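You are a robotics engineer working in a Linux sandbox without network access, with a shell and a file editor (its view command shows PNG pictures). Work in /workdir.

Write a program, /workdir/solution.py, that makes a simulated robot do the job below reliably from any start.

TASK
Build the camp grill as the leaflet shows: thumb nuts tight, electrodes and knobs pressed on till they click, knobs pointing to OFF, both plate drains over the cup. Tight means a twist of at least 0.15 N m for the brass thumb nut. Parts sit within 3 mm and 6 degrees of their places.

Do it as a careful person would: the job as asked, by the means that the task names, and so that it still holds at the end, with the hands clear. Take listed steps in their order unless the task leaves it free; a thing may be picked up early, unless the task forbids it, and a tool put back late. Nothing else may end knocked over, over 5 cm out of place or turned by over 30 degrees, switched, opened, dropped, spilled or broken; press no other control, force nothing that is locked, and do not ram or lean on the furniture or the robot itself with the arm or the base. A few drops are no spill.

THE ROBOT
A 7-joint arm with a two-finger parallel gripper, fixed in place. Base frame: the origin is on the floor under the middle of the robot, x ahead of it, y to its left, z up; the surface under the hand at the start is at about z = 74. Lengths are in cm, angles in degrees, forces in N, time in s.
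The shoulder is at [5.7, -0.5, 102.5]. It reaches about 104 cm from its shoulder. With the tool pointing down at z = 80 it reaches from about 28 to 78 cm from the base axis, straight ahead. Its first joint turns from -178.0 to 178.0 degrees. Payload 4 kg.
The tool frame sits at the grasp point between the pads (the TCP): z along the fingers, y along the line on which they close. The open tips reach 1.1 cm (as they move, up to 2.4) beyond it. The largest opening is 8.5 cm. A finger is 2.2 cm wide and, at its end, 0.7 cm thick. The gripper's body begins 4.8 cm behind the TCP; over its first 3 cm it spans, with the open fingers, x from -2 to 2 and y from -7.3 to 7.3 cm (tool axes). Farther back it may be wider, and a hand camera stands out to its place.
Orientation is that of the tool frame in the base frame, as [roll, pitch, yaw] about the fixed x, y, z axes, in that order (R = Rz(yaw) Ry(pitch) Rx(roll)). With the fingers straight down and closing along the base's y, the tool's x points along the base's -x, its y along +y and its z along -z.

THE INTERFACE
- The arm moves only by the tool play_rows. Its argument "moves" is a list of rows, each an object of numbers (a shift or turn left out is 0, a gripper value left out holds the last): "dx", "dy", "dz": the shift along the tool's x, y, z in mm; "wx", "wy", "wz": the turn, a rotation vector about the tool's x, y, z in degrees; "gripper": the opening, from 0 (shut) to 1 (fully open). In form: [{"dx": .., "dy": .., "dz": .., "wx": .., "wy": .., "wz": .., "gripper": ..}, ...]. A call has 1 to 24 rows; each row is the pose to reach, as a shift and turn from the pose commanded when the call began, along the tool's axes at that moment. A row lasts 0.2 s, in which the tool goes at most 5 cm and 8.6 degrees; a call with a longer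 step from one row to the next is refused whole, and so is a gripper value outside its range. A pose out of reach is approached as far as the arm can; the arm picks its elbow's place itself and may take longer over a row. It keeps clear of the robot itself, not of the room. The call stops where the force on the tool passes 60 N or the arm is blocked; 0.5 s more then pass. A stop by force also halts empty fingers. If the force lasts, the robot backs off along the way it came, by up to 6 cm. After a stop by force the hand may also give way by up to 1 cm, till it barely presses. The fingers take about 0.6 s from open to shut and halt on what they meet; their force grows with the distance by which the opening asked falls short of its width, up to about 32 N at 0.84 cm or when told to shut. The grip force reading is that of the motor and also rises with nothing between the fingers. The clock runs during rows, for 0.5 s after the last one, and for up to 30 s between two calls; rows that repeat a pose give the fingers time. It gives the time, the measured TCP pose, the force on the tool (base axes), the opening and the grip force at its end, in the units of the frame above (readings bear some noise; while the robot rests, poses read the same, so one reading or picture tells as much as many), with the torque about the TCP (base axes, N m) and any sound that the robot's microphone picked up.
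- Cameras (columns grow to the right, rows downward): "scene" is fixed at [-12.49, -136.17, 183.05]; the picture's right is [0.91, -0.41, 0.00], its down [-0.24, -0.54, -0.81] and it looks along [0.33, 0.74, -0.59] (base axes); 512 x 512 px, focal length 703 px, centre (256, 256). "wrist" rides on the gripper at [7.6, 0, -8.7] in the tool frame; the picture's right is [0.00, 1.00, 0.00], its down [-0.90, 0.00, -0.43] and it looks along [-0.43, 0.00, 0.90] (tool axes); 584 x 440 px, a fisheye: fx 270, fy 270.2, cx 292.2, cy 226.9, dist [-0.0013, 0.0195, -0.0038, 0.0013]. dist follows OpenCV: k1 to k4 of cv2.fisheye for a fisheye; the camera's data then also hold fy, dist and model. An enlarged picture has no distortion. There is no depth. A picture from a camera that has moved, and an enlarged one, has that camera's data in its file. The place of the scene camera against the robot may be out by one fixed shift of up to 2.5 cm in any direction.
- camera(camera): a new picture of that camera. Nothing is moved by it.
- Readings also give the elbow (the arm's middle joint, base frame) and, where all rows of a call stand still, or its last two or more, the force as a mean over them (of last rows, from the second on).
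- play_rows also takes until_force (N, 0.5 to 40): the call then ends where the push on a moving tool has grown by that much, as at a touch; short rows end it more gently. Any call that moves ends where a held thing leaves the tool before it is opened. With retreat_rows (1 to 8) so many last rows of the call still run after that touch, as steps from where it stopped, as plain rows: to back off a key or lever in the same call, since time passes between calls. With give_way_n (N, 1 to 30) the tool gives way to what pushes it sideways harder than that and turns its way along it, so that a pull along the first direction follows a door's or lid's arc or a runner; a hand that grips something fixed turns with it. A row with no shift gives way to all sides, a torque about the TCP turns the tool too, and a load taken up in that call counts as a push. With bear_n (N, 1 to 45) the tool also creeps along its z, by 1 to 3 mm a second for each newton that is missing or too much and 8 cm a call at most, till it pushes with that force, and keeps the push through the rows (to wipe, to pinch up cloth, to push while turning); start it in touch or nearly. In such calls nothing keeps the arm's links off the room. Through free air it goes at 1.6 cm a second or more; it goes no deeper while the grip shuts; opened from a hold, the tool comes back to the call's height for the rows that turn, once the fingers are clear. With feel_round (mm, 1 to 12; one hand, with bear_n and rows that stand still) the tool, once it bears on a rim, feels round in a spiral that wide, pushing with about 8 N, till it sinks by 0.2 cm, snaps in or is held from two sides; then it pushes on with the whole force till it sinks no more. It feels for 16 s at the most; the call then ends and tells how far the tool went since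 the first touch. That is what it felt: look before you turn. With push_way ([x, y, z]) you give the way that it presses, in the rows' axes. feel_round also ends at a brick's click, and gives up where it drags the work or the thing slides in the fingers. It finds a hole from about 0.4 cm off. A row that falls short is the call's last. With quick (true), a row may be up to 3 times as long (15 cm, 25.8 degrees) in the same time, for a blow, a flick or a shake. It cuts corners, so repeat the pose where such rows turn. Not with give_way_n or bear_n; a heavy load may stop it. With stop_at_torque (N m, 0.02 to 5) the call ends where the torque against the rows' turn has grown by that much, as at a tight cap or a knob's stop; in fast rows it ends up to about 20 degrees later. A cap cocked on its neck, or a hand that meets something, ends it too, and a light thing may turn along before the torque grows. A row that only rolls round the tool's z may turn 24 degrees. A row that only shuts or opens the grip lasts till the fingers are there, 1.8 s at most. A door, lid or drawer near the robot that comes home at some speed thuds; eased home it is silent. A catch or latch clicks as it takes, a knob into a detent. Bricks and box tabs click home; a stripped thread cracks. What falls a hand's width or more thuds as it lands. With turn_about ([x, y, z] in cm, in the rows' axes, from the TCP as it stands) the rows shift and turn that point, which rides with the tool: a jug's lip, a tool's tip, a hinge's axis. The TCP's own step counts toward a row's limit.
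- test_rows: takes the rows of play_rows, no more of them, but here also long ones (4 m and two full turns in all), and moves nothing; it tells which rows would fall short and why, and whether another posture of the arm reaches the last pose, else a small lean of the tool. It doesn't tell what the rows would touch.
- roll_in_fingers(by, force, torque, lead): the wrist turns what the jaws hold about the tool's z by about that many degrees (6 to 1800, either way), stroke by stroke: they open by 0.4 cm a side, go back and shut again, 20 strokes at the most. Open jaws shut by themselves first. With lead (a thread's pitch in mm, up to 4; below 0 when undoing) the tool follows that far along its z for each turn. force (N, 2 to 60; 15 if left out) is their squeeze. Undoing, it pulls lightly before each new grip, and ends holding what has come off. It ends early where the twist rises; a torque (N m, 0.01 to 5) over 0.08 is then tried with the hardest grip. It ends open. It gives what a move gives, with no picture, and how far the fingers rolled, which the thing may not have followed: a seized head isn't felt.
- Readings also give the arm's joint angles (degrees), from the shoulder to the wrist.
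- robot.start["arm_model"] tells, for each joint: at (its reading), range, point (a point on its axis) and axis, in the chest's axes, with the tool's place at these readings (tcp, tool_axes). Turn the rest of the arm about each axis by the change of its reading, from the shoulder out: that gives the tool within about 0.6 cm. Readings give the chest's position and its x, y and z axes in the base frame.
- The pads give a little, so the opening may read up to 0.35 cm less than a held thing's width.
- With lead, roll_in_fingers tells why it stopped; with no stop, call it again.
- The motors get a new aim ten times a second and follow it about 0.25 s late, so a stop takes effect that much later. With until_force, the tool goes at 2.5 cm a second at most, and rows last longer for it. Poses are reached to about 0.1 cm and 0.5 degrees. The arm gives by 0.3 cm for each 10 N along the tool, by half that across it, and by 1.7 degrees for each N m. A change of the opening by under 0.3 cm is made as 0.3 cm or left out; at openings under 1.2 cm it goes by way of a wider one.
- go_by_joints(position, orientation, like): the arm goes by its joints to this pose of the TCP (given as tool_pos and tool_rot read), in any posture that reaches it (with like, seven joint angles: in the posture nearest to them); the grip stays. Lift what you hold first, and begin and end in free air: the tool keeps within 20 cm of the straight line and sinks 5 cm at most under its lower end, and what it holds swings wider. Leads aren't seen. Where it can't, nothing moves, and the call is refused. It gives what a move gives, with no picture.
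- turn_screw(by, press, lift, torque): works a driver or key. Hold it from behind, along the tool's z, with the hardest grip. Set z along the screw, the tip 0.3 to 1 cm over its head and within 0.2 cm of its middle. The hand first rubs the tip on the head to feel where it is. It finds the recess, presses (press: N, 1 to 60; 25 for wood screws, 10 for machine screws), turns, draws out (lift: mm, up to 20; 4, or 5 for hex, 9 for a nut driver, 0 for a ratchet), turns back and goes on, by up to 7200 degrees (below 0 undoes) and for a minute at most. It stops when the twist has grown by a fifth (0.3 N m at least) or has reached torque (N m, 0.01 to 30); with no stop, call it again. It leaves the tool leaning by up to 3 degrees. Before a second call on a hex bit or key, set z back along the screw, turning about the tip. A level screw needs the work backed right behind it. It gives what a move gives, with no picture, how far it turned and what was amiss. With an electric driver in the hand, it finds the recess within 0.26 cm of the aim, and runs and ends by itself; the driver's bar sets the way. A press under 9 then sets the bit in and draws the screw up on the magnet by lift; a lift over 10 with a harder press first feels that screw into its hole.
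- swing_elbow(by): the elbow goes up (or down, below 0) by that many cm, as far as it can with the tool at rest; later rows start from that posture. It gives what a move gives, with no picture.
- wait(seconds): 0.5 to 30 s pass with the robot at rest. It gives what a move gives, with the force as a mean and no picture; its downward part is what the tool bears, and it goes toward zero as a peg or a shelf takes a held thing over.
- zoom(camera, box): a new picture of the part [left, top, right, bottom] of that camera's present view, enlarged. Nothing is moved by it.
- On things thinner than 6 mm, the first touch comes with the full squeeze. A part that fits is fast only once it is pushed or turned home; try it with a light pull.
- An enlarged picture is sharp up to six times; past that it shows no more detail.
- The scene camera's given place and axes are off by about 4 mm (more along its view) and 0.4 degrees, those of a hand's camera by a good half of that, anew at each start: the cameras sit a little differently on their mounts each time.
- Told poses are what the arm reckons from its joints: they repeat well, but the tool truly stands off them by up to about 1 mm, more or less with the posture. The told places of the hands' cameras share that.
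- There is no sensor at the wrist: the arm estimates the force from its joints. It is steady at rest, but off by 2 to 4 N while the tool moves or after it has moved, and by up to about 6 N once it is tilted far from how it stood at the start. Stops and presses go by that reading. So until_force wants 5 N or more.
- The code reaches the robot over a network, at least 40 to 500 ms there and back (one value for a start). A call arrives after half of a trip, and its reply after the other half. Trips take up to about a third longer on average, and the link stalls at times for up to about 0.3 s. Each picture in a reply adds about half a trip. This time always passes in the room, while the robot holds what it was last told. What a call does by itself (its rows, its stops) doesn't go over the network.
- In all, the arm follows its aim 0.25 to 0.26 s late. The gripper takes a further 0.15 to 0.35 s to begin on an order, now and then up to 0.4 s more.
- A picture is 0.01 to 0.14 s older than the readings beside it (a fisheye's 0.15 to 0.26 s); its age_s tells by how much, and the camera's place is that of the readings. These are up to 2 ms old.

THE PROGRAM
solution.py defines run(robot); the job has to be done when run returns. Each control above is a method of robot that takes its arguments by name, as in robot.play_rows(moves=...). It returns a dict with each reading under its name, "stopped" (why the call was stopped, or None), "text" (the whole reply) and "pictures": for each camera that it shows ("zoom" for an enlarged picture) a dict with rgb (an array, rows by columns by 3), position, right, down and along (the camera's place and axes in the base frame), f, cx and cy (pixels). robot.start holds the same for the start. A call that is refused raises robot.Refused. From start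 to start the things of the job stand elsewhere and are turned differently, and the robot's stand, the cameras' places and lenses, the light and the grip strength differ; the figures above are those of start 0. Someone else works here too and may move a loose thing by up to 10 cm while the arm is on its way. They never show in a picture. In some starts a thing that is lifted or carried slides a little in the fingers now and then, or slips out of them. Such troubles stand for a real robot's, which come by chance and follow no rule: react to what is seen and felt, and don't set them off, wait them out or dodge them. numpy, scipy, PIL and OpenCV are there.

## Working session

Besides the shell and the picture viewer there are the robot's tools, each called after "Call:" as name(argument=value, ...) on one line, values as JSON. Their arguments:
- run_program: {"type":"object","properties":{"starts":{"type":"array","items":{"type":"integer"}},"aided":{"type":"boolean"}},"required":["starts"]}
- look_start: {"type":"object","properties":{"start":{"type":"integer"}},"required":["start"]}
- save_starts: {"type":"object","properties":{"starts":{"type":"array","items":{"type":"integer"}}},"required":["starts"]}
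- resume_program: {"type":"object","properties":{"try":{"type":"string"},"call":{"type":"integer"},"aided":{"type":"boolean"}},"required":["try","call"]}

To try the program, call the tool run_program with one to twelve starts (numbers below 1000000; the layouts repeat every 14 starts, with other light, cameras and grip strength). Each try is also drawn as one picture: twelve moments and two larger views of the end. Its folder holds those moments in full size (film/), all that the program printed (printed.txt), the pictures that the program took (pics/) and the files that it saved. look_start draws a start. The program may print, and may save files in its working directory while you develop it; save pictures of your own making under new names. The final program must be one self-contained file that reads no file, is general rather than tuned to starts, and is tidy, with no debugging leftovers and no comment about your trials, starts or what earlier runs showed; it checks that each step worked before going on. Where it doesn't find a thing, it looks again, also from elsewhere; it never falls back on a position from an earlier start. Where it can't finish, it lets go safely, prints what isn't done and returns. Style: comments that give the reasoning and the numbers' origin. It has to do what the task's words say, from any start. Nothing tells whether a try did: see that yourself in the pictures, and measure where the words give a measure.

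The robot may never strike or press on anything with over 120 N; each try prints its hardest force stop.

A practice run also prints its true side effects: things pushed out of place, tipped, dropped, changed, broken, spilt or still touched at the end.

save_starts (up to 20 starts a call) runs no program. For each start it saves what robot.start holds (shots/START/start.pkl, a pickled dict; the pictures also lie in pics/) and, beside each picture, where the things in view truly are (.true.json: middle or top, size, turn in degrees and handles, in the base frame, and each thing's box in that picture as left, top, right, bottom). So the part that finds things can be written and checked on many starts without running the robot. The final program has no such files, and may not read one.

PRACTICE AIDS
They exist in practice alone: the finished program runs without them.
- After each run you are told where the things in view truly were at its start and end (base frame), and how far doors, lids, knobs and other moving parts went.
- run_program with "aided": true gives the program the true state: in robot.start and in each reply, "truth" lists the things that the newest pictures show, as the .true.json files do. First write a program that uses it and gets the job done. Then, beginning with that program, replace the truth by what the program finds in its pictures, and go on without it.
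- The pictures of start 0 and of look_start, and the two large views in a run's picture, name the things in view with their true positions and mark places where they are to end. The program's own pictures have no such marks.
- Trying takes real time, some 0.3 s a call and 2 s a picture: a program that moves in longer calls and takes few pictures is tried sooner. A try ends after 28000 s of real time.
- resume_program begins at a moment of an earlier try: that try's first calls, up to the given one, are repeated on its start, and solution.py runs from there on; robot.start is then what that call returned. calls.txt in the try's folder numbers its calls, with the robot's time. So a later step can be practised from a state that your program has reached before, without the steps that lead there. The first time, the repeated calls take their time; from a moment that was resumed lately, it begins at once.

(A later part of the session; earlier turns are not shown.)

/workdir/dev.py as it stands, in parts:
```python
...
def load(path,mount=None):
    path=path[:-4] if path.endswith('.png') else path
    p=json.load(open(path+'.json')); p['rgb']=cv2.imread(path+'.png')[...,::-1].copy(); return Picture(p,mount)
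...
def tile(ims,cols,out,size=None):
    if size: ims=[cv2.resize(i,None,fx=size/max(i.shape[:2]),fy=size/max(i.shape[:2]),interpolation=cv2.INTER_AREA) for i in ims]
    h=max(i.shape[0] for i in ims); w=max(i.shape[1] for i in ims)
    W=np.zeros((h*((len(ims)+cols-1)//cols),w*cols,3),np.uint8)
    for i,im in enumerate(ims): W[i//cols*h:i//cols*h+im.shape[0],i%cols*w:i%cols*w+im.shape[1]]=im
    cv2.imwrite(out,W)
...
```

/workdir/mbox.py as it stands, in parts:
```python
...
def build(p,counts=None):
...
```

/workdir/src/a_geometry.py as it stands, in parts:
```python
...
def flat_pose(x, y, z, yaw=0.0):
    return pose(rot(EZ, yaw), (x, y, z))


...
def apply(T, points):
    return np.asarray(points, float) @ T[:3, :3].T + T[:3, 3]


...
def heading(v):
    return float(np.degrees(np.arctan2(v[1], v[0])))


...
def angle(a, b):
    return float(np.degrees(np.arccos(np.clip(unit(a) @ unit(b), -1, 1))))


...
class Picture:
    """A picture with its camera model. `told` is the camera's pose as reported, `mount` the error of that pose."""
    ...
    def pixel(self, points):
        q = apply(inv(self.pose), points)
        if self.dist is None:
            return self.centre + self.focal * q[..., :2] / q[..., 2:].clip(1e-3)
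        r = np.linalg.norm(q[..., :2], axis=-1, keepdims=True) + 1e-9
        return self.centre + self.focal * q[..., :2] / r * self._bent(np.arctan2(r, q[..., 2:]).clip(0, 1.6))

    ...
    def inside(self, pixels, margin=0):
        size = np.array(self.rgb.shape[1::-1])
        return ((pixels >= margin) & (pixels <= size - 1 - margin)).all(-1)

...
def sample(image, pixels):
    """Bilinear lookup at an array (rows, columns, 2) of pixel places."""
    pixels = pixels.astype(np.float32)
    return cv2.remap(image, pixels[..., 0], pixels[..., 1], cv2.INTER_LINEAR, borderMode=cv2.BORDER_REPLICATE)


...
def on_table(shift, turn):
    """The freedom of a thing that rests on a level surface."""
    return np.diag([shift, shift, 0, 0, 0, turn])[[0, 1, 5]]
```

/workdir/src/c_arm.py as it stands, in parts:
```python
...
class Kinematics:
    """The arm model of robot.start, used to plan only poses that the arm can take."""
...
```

Call:
run_program(starts=[21,22,23,24,25,26,27], aided=true)

```text
start 21: the program ran to its end; ended at 48 s after 33 calls; force stops 0; side effects: none; picture: runs/010_start21/film.png
truly, at the start (base frame, cm): green fire box middle [48.2, 1.7, 77.7], turned -94.0 degrees; burner tube middle [31.3, 12.1, 74.9], turned -178.0 degrees; heat tent middle [36.9, -21.5, 75.1], turned -79.0 degrees; flat cooking plate middle [56.4, 29.4, 75.3], turned -96.0 degrees; burner tube middle [36.1, 51.4, 74.9], turned -116.0 degrees; heat tent middle [34.7, -33.2, 75.1], turned 172.0 degrees; ribbed cooking plate middle [56.1, -25.5, 75.3], turned -91.0 degrees; side wind guard middle [52.5, 48.2, 78.6], turned 0.0 degrees; side wind guard middle [52.5, 44.7, 78.6], turned 0.0 degrees; back wind guard middle [52.5, 41.2, 78.6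], turned 0.0 degrees; drip cup middle [36.2, 39.2, 75.8], turned -45.0 degrees; brass thumb nut middle [61.4, -54.0, 75.0], turned -100.0 degrees; spark electrode middle [45.0, -49.1, 74.6], turned 99.0 degrees; grey gas knob middle [37.3, -44.4, 75.4], turned 82.0 degrees; brass thumb nut middle [40.8, -31.0, 75.0], turned 167.0 degrees; spark electrode middle [58.5, -49.5, 74.6], turned 140.0 degrees
truly, at the end (base frame, cm): green fire box middle [48.2, 1.7, 77.7], turned -94.0 degrees; burner tube middle [31.3, 12.1, 74.9], turned -178.0 degrees; heat tent middle [36.9, -21.5, 75.1], turned -79.0 degrees; flat cooking plate middle [56.4, 29.4, 75.3], turned -96.0 degrees; burner tube middle [36.1, 51.4, 74.9], turned -116.0 degrees; heat tent middle [34.7, -33.2, 75.1], turned 172.0 degrees; ribbed cooking plate middle [56.1, -25.5, 75.3], turned -91.0 degrees; side wind guard middle [52.5, 48.2, 78.6], turned 0.0 degrees; side wind guard middle [52.5, 44.7, 78.6], turned 0.0 degrees; back wind guard middle [52.5, 41.2, 78.6], turned 0.0 degrees; drip cup middle [36.2, 39.2, 75.8], turned -45.0 degrees; brass thumb nut middle [61.4, -54.0, 75.0], turned -100.0 degrees; spark electrode middle [45.0, -49.1, 74.6], turned 99.0 degrees; grey gas knob middle [37.3, -44.4, 75.4], turned 82.0 degrees; brass thumb nut middle [40.8, -31.0, 75.0], turned 167.0 degrees; spark electrode middle [58.5, -49.5, 74.6], turned 140.0 degrees

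start 22: the program ran to its end; ended at 62 s after 34 calls; force stops 0; side effects: none; picture: runs/010_start22/film.png
truly, at the start (base frame, cm): green fire box middle [49.9, -1.1, 77.7], turned -92.0 degrees; burner tube middle [47.3, 30.2, 74.9], turned -171.0 degrees; heat tent middle [37.0, -29.8, 75.1], turned -24.0 degrees; flat cooking plate middle [60.8, 27.7, 75.3], turned 177.0 degrees; burner tube middle [38.9, 30.8, 75.5], turned -172.0 degrees; heat tent middle [49.6, -53.5, 75.1], turned 178.0 degrees; ribbed cooking plate middle [53.1, -30.8, 75.3], turned -88.0 degrees; side wind guard middle [52.5, 48.2, 78.6], turned 0.0 degrees; side wind guard middle [52.5, 44.7, 78.6], turned 0.0 degrees; back wind guard middle [52.5, 41.2, 78.6], turned 0.0 degrees; drip cup middle [54.0, 57.2, 75.8], turned -93.0 degrees; brass thumb nut middle [69.2, -26.5, 75.0], turned -17.0 degrees; spark electrode middle [62.0, -47.2, 74.6], turned 179.0 degrees; grey gas knob middle [67.5, -36.4, 75.4], turned 92.0 degrees; brass thumb nut middle [80.9, -39.7, 75.0], turned 101.0 degrees; spark electrode middle [66.2, -12.7, 74.6], turned -150.0 degrees
truly, at the end (base frame, cm): green fire box middle [49.9, -1.1, 77.7], turned -92.0 degrees; burner tube middle [47.3, 30.2, 74.9], turned -171.0 degrees; heat tent middle [37.0, -29.8, 75.1], turned -24.0 degrees; flat cooking plate middle [60.8, 27.7, 75.3], turned 177.0 degrees; burner tube middle [38.9, 30.8, 75.5], turned -172.0 degrees; heat tent middle [49.6, -53.5, 75.1], turned 178.0 degrees; ribbed cooking plate middle [53.1, -30.8, 75.3], turned -88.0 degrees; side wind guard middle [52.5, 48.2, 78.6], turned 0.0 degrees; side wind guard middle [52.5, 44.7, 78.6], turned 0.0 degrees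; back wind guard middle [52.5, 41.2, 78.6], turned 0.0 degrees; drip cup middle [54.0, 57.2, 75.8], turned -93.0 degrees; brass thumb nut middle [69.2, -26.5, 75.0], turned -17.0 degrees; spark electrode middle [62.0, -47.2, 74.6], turned 179.0 degrees; grey gas knob middle [67.5, -36.4, 75.4], turned 92.0 degrees; brass thumb nut middle [80.9, -39.7, 75.0], turned 101.0 degrees; spark electrode middle [66.2, -12.7, 74.6], turned -150.0 degrees

start 23: the program ran to its end; ended at 47 s after 34 calls; force stops 0; side effects: none; picture: runs/010_start23/film.png
truly, at the start (base frame, cm): green fire box middle [51.6, 3.4, 77.7], turned -90.0 degrees; burner tube middle [41.6, 33.2, 75.5], turned 155.0 degrees; heat tent middle [40.2, -18.4, 75.1], turned -89.0 degrees; flat cooking plate middle [64.0, 29.8, 75.3], turned -87.0 degrees; burner tube middle [46.1, 31.0, 75.5], turned 155.0 degrees; heat tent middle [39.9, -28.8, 75.1], turned -148.0 degrees; ribbed cooking plate middle [58.0, -25.2, 75.3], turned -88.0 degrees; side wind guard middle [56.1, 58.1, 78.6], turned 14.0 degrees; side wind guard middle [56.9, 54.7, 78.6], turned 14.0 degrees; back wind guard middle [57.8, 51.4, 78.6], turned 14.0 degrees; drip cup middle [38.5, 56.0, 75.8], turned 136.0 degrees; brass thumb nut middle [59.4, -43.8, 75.0], turned -77.0 degrees; spark electrode middle [73.6, -8.9, 74.6], turned -173.0 degrees; grey gas knob middle [41.3, -45.6, 75.4], turned -25.0 degrees; brass thumb nut middle [70.8, -15.9, 75.0], turned 67.0 degrees; spark electrode middle [34.4, -5.8, 74.6], turned 28.0 degrees
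truly, at the end (base frame, cm): green fire box middle [51.6, 3.4, 77.7], turned -90.0 degrees; burner tube middle [41.6, 33.2, 75.5], turned 155.0 degrees; heat tent middle [40.2, -18.4, 75.1], turned -89.0 degrees; flat cooking plate middle [64.0, 29.8, 75.3], turned -87.0 degrees; burner tube middle [46.1, 31.0, 75.5], turned 155.0 degrees; heat tent middle [39.9, -28.8, 75.1], turned -148.0 degrees; ribbed cooking plate middle [58.0, -25.2, 75.3], turned -88.0 degrees; side wind guard middle [56.1, 58.1, 78.6], turned 14.0 degrees; side wind guard middle [56.9, 54.7, 78.6], turned 14.0 degrees; back wind guard middle [57.8, 51.4, 78.6], turned 14.0 degrees; drip cup middle [38.5, 56.0, 75.8], turned 136.0 degrees; brass thumb nut middle [59.4, -43.8, 75.0], turned -77.0 degrees; spark electrode middle [73.6, -8.9, 74.6], turned -173.0 degrees; grey gas knob middle [41.3, -45.6, 75.4], turned -25.0 degrees; brass thumb nut middle [70.8, -15.9, 75.0], turned 67.0 degrees; spark electrode middle [34.4, -5.8, 74.6], turned 28.0 degrees

start 24: the program ran to its end; ended at 44 s after 34 calls; force stops 0; side effects: none; picture: runs/010_start24/film.png
truly, at the start (base frame, cm): green fire box middle [46.6, 3.7, 77.7], turned -85.0 degrees; burner tube middle [28.4, 12.5, 74.9], turned 1.0 degrees; heat tent middle [32.3, -21.3, 75.1], turned 173.0 degrees; flat cooking plate middle [50.7, 33.9, 75.3], turned 79.0 degrees; burner tube middle [33.8, 30.0, 75.5], turned -175.0 degrees; heat tent middle [38.5, -49.4, 75.1], turned -72.0 degrees; ribbed cooking plate middle [49.6, -24.2, 75.3], turned -96.0 degrees; side wind guard middle [47.8, 55.6, 78.6], turned 4.0 degrees; side wind guard middle [48.1, 52.2, 78.6], turned 4.0 degrees; back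 wind guard middle [48.4, 48.7, 78.6], turned 4.0 degrees; drip cup middle [31.5, 45.8, 75.8], turned -162.0 degrees; brass thumb nut middle [64.2, -19.2, 75.0], turned 47.0 degrees; spark electrode middle [34.1, -31.1, 74.6], turned 173.0 degrees; grey gas knob middle [30.0, -37.7, 75.4], turned -145.0 degrees; brass thumb nut middle [69.3, -34.0, 75.0], turned -68.0 degrees; spark electrode middle [73.2, -37.9, 74.6], turned 180.0 degrees
truly, at the end (base frame, cm): green fire box middle [46.6, 3.7, 77.7], turned -85.0 degrees; burner tube middle [28.4, 12.5, 74.9], turned 1.0 degrees; heat tent middle [32.3, -21.3, 75.1], turned 173.0 degrees; flat cooking plate middle [50.7, 33.9, 75.3], turned 79.0 degrees; burner tube middle [33.8, 30.0, 75.5], turned -175.0 degrees; heat tent middle [38.5, -49.4, 75.1], turned -72.0 degrees; ribbed cooking plate middle [49.6, -24.2, 75.3], turned -96.0 degrees; side wind guard middle [47.8, 55.6, 78.6], turned 4.0 degrees; side wind guard middle [48.1, 52.2, 78.6], turned 4.0 degrees; back wind guard middle [48.4, 48.7, 78.6], turned 4.0 degrees; drip cup middle [31.5, 45.8, 75.8], turned -162.0 degrees; brass thumb nut middle [64.2, -19.2, 75.0], turned 47.0 degrees; spark electrode middle [34.1, -31.1, 74.6], turned 173.0 degrees; grey gas knob middle [30.0, -37.7, 75.4], turned -145.0 degrees; brass thumb nut middle [69.3, -34.0, 75.0], turned -68.0 degrees; spark electrode middle [73.2, -37.9, 74.6], turned 180.0 degrees

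start 25: the program ran to its end; ended at 52 s after 34 calls; force stops 0; side effects: none; picture: runs/010_start25/film.png
truly, at the start (base frame, cm): green fire box middle [54.1, 22.8, 77.7], turned -179.0 degrees; burner tube middle [33.4, 14.8, 74.9], turned 4.0 degrees; heat tent middle [35.3, 1.0, 75.1], turned -84.0 degrees; flat cooking plate middle [53.2, 46.6, 75.3], turned 85.0 degrees; burner tube middle [37.3, 47.4, 75.5], turned -173.0 degrees; heat tent middle [42.2, -33.5, 75.1], turned 68.0 degrees; ribbed cooking plate middle [54.0, -10.4, 75.3], turned -87.0 degrees; side wind guard middle [44.0, 67.1, 78.6], turned 11.0 degrees; side wind guard middle [44.6, 63.7, 78.6], turned 11.0 degrees; back wind guard middle [45.3, 60.2, 78.6], turned 11.0 degrees; drip cup middle [58.6, 72.6, 75.8], turned 79.0 degrees; brass thumb nut middle [55.7, 5.3, 75.0], turned 149.0 degrees; spark electrode middle [63.3, -32.1, 74.6], turned 134.0 degrees; grey gas knob middle [35.5, -11.3, 75.4], turned -130.0 degrees; brass thumb nut middle [36.9, -19.9, 75.0], turned -43.0 degrees; spark electrode middle [67.8, 1.0, 74.6], turned 144.0 degrees
truly, at the end (base frame, cm): green fire box middle [54.1, 22.8, 77.7], turned -179.0 degrees; burner tube middle [33.4, 14.8, 74.9], turned 4.0 degrees; heat tent middle [35.3, 1.0, 75.1], turned -84.0 degrees; flat cooking plate middle [53.2, 46.6, 75.3], turned 85.0 degrees; burner tube middle [37.3, 47.4, 75.5], turned -173.0 degrees; heat tent middle [42.2, -33.5, 75.1], turned 68.0 degrees; ribbed cooking plate middle [54.0, -10.4, 75.3], turned -87.0 degrees; side wind guard middle [44.0, 67.1, 78.6], turned 11.0 degrees; side wind guard middle [44.6, 63.7, 78.6], turned 11.0 degrees; back wind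 guard middle [45.3, 60.2, 78.6], turned 11.0 degrees; drip cup middle [58.6, 72.6, 75.8], turned 79.0 degrees; brass thumb nut middle [55.7, 5.3, 75.0], turned 149.0 degrees; spark electrode middle [63.3, -32.1, 74.6], turned 134.0 degrees; grey gas knob middle [35.5, -11.3, 75.4], turned -130.0 degrees; brass thumb nut middle [36.9, -19.9, 75.0], turned -43.0 degrees; spark electrode middle [67.8, 1.0, 74.6], turned 144.0 degrees

start 26: the program ran to its end; ended at 47 s after 34 calls; force stops 0; side effects: none; picture: runs/010_start26/film.png
truly, at the start (base frame, cm): green fire box middle [42.8, 23.5, 77.7], turned -87.0 degrees; burner tube middle [28.8, 50.8, 75.5], turned -172.0 degrees; heat tent middle [30.3, 1.2, 75.1], turned -86.0 degrees; flat cooking plate middle [49.7, 53.9, 75.3], turned -93.0 degrees; burner tube middle [25.4, 27.9, 74.9], turned -4.0 degrees; heat tent middle [30.3, -16.8, 75.1], turned -147.0 degrees; ribbed cooking plate middle [48.3, -3.8, 75.3], turned -88.0 degrees; side wind guard middle [51.5, 76.4, 78.6], turned -24.0 degrees; side wind guard middle [50.0, 73.2, 78.6], turned -24.0 degrees; back wind guard middle [48.6, 70.0, 78.6], turned -24.0 degrees; drip cup middle [33.0, 65.9, 75.8], turned 106.0 degrees; brass thumb nut middle [59.3, -14.8, 75.0], turned -60.0 degrees; spark electrode middle [33.7, -8.4, 74.6], turned -27.0 degrees; grey gas knob middle [43.3, -29.4, 75.4], turned -107.0 degrees; brass thumb nut middle [63.8, -0.8, 75.0], turned 148.0 degrees; spark electrode middle [71.7, -19.9, 74.6], turned 84.0 degrees
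truly, at the end (base frame, cm): green fire box middle [42.8, 23.5, 77.7], turned -87.0 degrees; burner tube middle [28.8, 50.8, 75.5], turned -172.0 degrees; heat tent middle [30.3, 1.2, 75.1], turned -86.0 degrees; flat cooking plate middle [49.7, 53.9, 75.3], turned -93.0 degrees; burner tube middle [25.4, 27.9, 74.9], turned -4.0 degrees; heat tent middle [30.3, -16.8, 75.1], turned -147.0 degrees; ribbed cooking plate middle [48.3, -3.8, 75.3], turned -88.0 degrees; back wind guard middle [48.6, 70.0, 78.6], turned -24.0 degrees; drip cup middle [33.0, 65.9, 75.8], turned 106.0 degrees; brass thumb nut middle [59.3, -14.8, 75.0], turned -60.0 degrees; spark electrode middle [33.7, -8.4, 74.6], turned -27.0 degrees; grey gas knob middle [43.3, -29.4, 75.4], turned -107.0 degrees; brass thumb nut middle [63.8, -0.8, 75.0], turned 148.0 degrees; spark electrode middle [71.7, -19.9, 74.6], turned 84.0 degrees; grey gas knob middle [33.6, -28.1, 75.4], turned 14.0 degrees; leaflet middle [74.6, 29.3, 87.3], turned -91.0 degrees

start 27: the program ran to its end; ended at 46 s after 34 calls; force stops 0; side effects: none; picture: runs/010_start27/film.png
truly, at the start (base frame, cm): green fire box middle [50.1, 26.4, 77.7], turned -137.0 degrees; burner tube middle [26.9, 45.8, 74.9], turned 28.0 degrees; heat tent middle [57.6, 4.8, 75.1], turned -25.0 degrees; flat cooking plate middle [38.4, 56.0, 75.3], turned 131.0 degrees; burner tube middle [36.4, 36.8, 74.9], turned 128.0 degrees; heat tent middle [61.3, -3.0, 75.1], turned -45.0 degrees; ribbed cooking plate middle [73.8, 15.7, 75.3], turned -47.0 degrees; side wind guard middle [15.5, 68.7, 78.6], turned 35.0 degrees; side wind guard middle [17.5, 65.8, 78.6], turned 35.0 degrees; back wind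 guard middle [19.5, 63.0, 78.6], turned 35.0 degrees; drip cup middle [10.1, 43.9, 75.8], turned 3.0 degrees; brass thumb nut middle [94.3, 2.1, 75.0], turned 116.0 degrees; spark electrode middle [84.4, 0.1, 74.6], turned -46.0 degrees; grey gas knob middle [70.2, -8.2, 75.4], turned -45.0 degrees; brass thumb nut middle [85.1, -13.8, 75.0], turned -172.0 degrees; spark electrode middle [75.9, 2.1, 74.6], turned 22.0 degrees
truly, at the end (base frame, cm): green fire box middle [50.1, 26.4, 77.7], turned -137.0 degrees; burner tube middle [26.9, 45.8, 74.9], turned 28.0 degrees; heat tent middle [57.6, 4.8, 75.1], turned -25.0 degrees; flat cooking plate middle [38.4, 56.0, 75.3], turned 131.0 degrees; burner tube middle [36.4, 36.8, 74.9], turned 128.0 degrees; heat tent middle [61.3, -3.0, 75.1], turned -45.0 degrees; ribbed cooking plate middle [73.8, 15.7, 75.3], turned -47.0 degrees; side wind guard middle [15.5, 68.7, 78.6], turned 35.0 degrees; side wind guard middle [17.5, 65.8, 78.6], turned 35.0 degrees; back wind guard middle [19.5, 63.0, 78.6], turned 35.0 degrees; drip cup middle [10.1, 43.9, 75.8], turned 3.0 degrees; brass thumb nut middle [94.3, 2.1, 75.0], turned 116.0 degrees; spark electrode middle [84.4, 0.1, 74.6], turned -46.0 degrees; grey gas knob middle [70.2, -8.2, 75.4], turned -45.0 degrees; brass thumb nut middle [85.1, -13.8, 75.0], turned -172.0 degrees; spark electrode middle [75.9, 2.1, 74.6], turned 22.0 degrees
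```

View /workdir/start0/pics/000_scene.png

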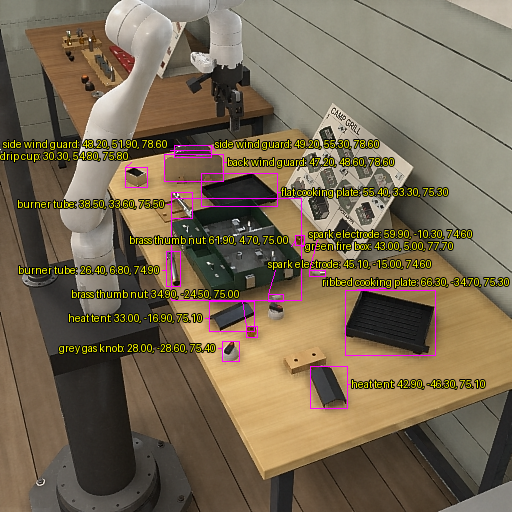

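```bash
cd /workdir && cat >> dev.py <<'E'
def rec(L):
    f=glob.glob(f'/workdir/runs/0[01][09]_start{L+14}/rec.pkl')[0]
    R,start=pickle.load(open(f,'rb')); return R,start
E
cat > t.py <<'E'
from dev import *
ims=[]
for L in map(int,sys.argv[1:]):
    R,start=rec(L)
    pics=[Picture(r[1]) for r in R if r[0]=='survey']
    X,Y=np.meshgrid(np.arange(110,0,-.2),np.arange(95,-75,-.2),indexing='ij')
    P=np.stack([X,Y,0*X+74.5],-1)
    best=np.full(X.shape,1e9); out=np.zeros(X.shape+(3,),np.uint8)
    for p in pics:
        u=p.pixel(P); ok=p.inside(u,2)&((u[...,1]<250)|(np.abs(u[...,0]-292)>170))
        d=np.linalg.norm(P-p.eye,axis=-1); d[~ok]=1e9
        m=d<best; best[m]=d[m]; out[m]=sample(p.rgb,u)[m]
    ims.append(out[...,::-1])
tile(ims,2,'pics/m1.png')
E
python t.py 0 3 5 8
```

```text
(no output)
```

View /workdir/pics/m1.png

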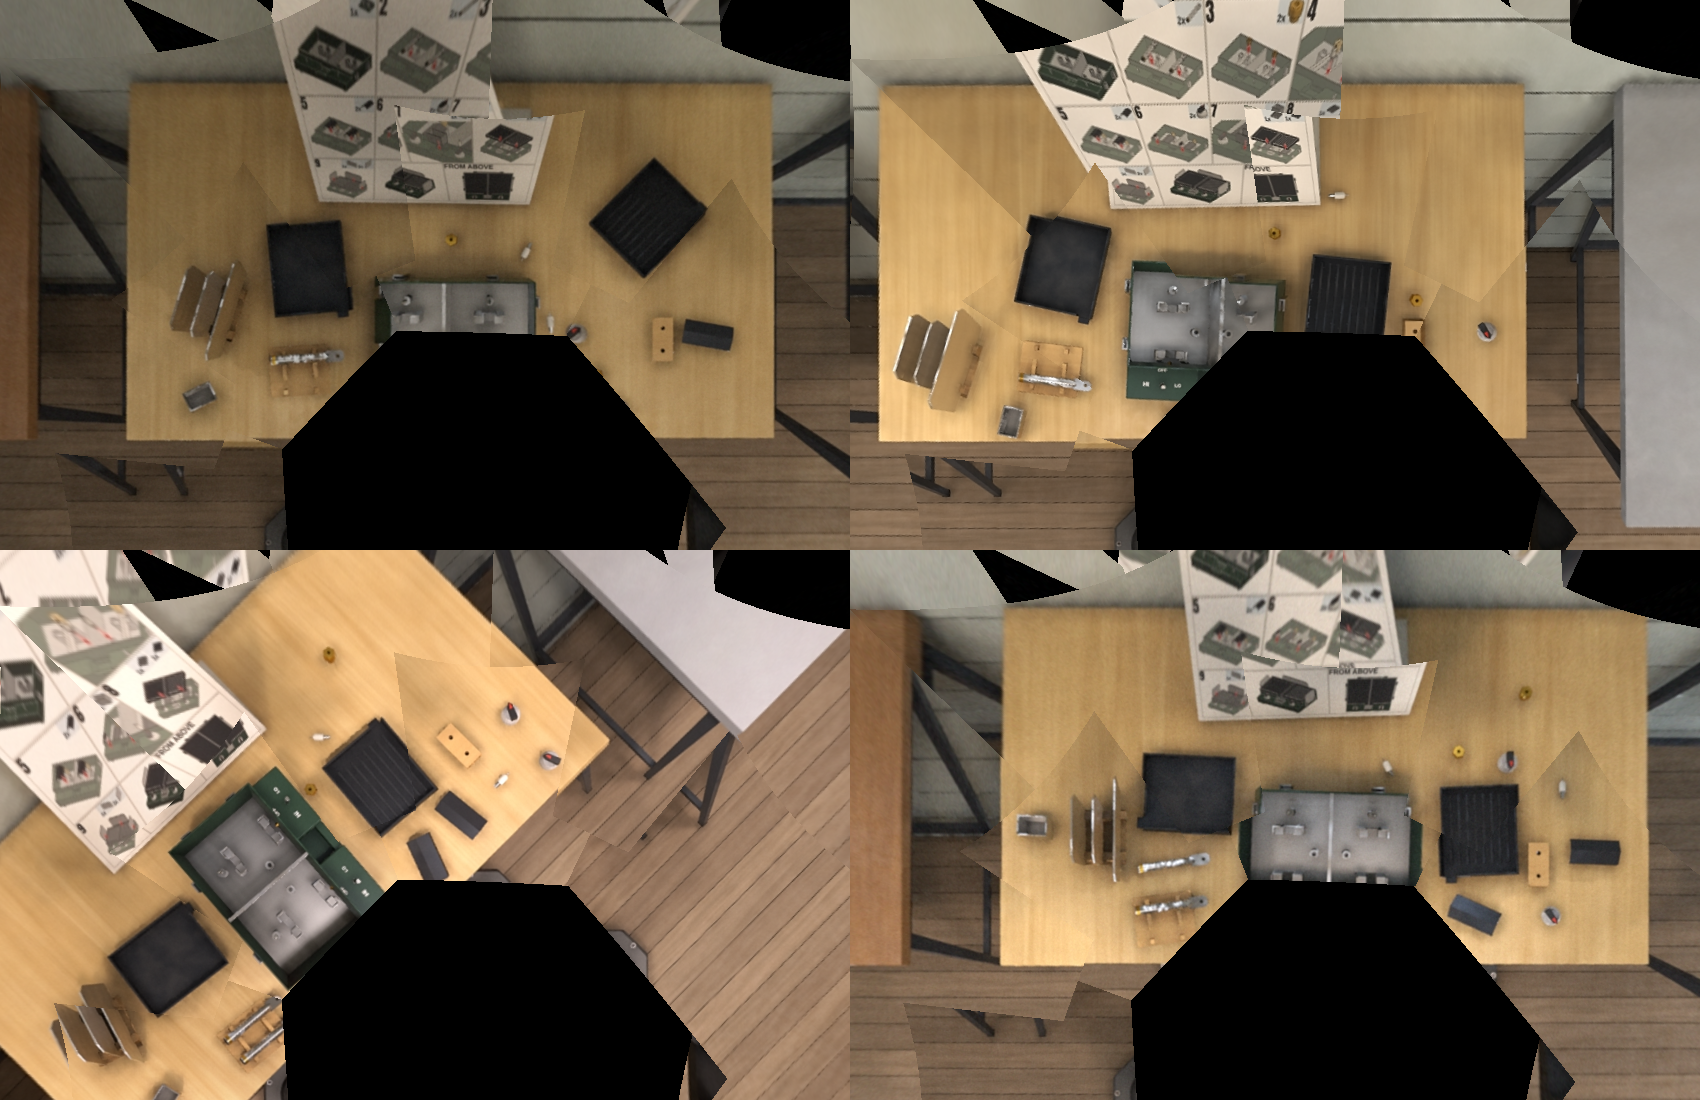

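```bash
cd /workdir && cat > t.py <<'E'
from dev import *
R,start=rec(3)
tile([r[1]['rgb'][...,::-1] for r in R if r[0]=='survey'][1:5]+[start['pictures']['wrist']['rgb'][...,::-1],start['pictures']['scene']['rgb'][...,::-1]],3,'pics/m1.png')
E
python t.py
```

```text
(no output)
```

View /workdir/pics/m1.png

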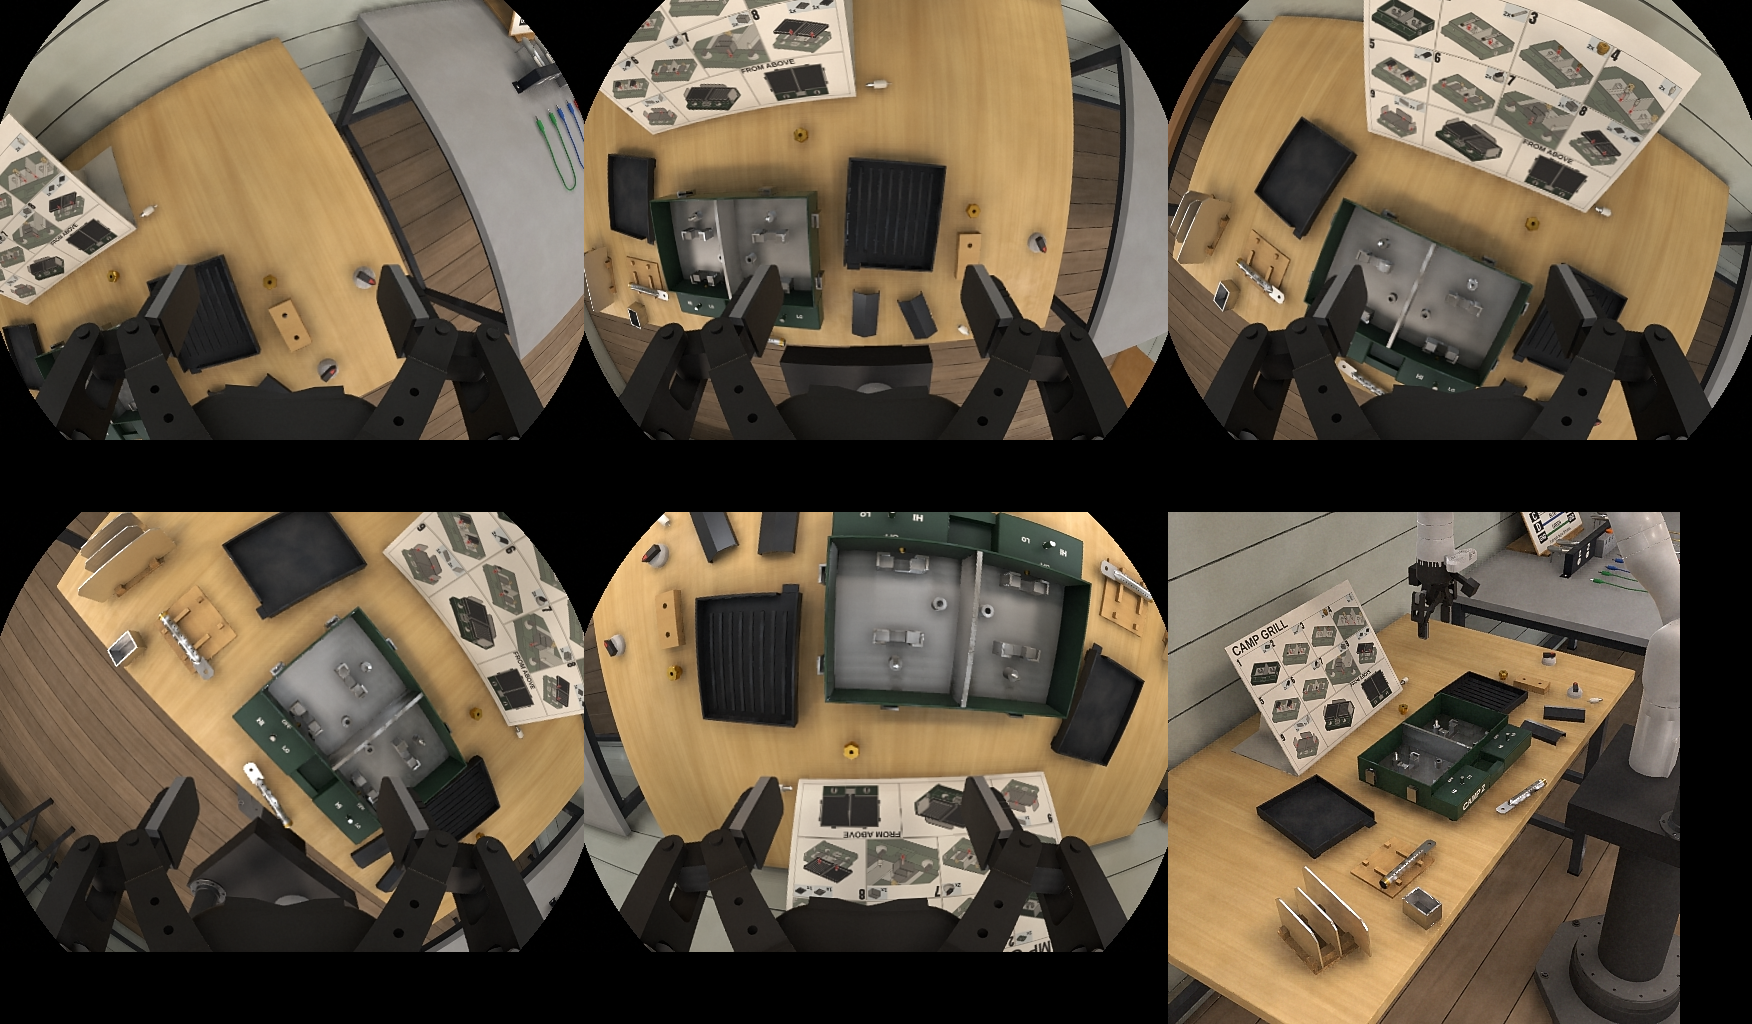

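```bash
cd /workdir && cat > t.py <<'E'
from dev import *
import mbox
p,T,m=pickle.load(open('box_fit.pkl','rb')); print({k:round(float(v),2) for k,v in p.items()})
ims=[]
S=mbox.build(p)
for L in range(14):
    R,start=rec(L)
    b=[t for t in start['truth'] if t['name']=='green fire box'][0]
    B=flat_pose(*b['centre'][:2],73.9,b['yaw'])
    K=Kinematics(start)
    bs=[heading(np.array(t['centre'])-K.column) for t in start['truth']]
    print(L,'start bearing',round(heading(np.array(start['tool_pos'])-K.column)),start['tool_pos'],'parts',round(min(bs)),round(max(bs)),K.column)
    pics=[Picture(r[1]) for r in R if r[0]=='cal']
    B,s,_=fit(S,B,pics,on_table(.3,1))
    for sx in (-1,1):
        pic=min(pics,key=lambda q:angle(q.eye-apply(B,[sx*9.2,-9.5,7]),EZ)+100*(q.pixel(apply(B,[sx*9.2,-9.5,7]))[1]>q.rgb.shape[0]-60))
        X,Y=np.meshgrid(np.linspace(-1.5,1.5,150),np.linspace(1.5,-1.5,150))
        ims.append(sample(pic.rgb,pic.pixel(apply(B,np.stack([X+sx*9.2,Y-9.5,0*X+7.18],-1))))[...,::-1])
tile(ims,10,'pics/m1.png')
tile([r[1]['rgb'][...,::-1] for r in R if r[0] in('cal','pad')],4,'pics/m2.png',450)
E
python t.py
```

```text
{'W': 15.5, 'yf': -6.29, 'yb': 11.7, 'H': 7.5, 't': 0.27, 'fl': 2.14, 'z0': 1.63, 'dy': -12.29, 'dz': 5.32, 'rx': 2.9, 'ry': -10.31, 'rz': 3.36, 'rlz': 4.56, 'div': 0.29, 'dh': 7.5, 'bx': 7.71, 'sy': 7.72, 'pr': 0.8, 'pz': 3.85, 'sr': 0.25, 'sz': 5.41, 'ex': 3.0, 'ey': 0.11, 'er': 0.8, 'eh': 0.39, 'ez': 3.63, 'kx': 9.22, 'ky': -9.49, 'kr': 0.37, 'kz': 7.18, 'kf': 0.2, 'f0': -3.51, 'f1': -4.85, 'b0': 3.73, 'b1': 5.07, 'ni': 0.99, 'nz': 3.12, 'so': 2.81, 'sh': 4.4, 'fi': 2.52, 'fh': 5.01, 'ft': 0.28, 'fx': 1.41, 'c0': 15.6, 'c1': 15.82, 'c2': 16.3, 'c3': 16.57, 'cz': 6.01, 'czl': 3.02, 'ca': -3.49, 'cb': -1.42, 'cc': 6.83, 'cd': 8.91, 'ct':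 0.3, 'cx0': 7.21, 'cx1': 9.3}
0 start bearing 10 [45.45, 6.72, 107.83] parts -52 66 [ 6.   -0.01  0.  ]
1 start bearing 73 [19.16, 41.79, 105.68] parts -11 93 [5.99  0.019 0.   ]
2 start bearing -41 [35.46, -25.75, 109.72] parts -55 66 [6.   0.01 0.  ]
3 start bearing 16 [52.77, 13.1, 100.78] parts -44 72 [5.98 0.   0.  ]
4 start bearing 19 [44.09, 13.05, 107.85] parts -51 63 [ 6.   -0.01  0.  ]
5 start bearing 75 [16.53, 38.81, 102.96] parts -6 96 [6. 0. 0.]
6 start bearing 31 [48.24, 25.04, 101.62] parts -55 49 [6.01 0.   0.  ]
7 start bearing -24 [50.75, -19.47, 103.43] parts -55 60 [ 6.01 -0.01  0.  ]
8 start bearing 17 [44.5, 11.64, 109.41] parts -51 50 [ 6.01 -0.01  0.  ]
9 start bearing 28 [41.89, 18.97, 104.47] parts -52 60 [5.99 0.   0.  ]
10 start bearing 49 [31.77, 30.17, 104.46] parts -58 61 [6.   0.01 0.  ]
11 start bearing 17 [52.49, 13.98, 100.49] parts -43 60 [6. 0. 0.]
12 start bearing 75 [17.47, 42.53, 100.88] parts -38 68 [5.99 0.   0.  ]
13 start bearing 26 [42.48, 17.56, 100.4] parts -10 85 [6.   0.02 0.  ]
```

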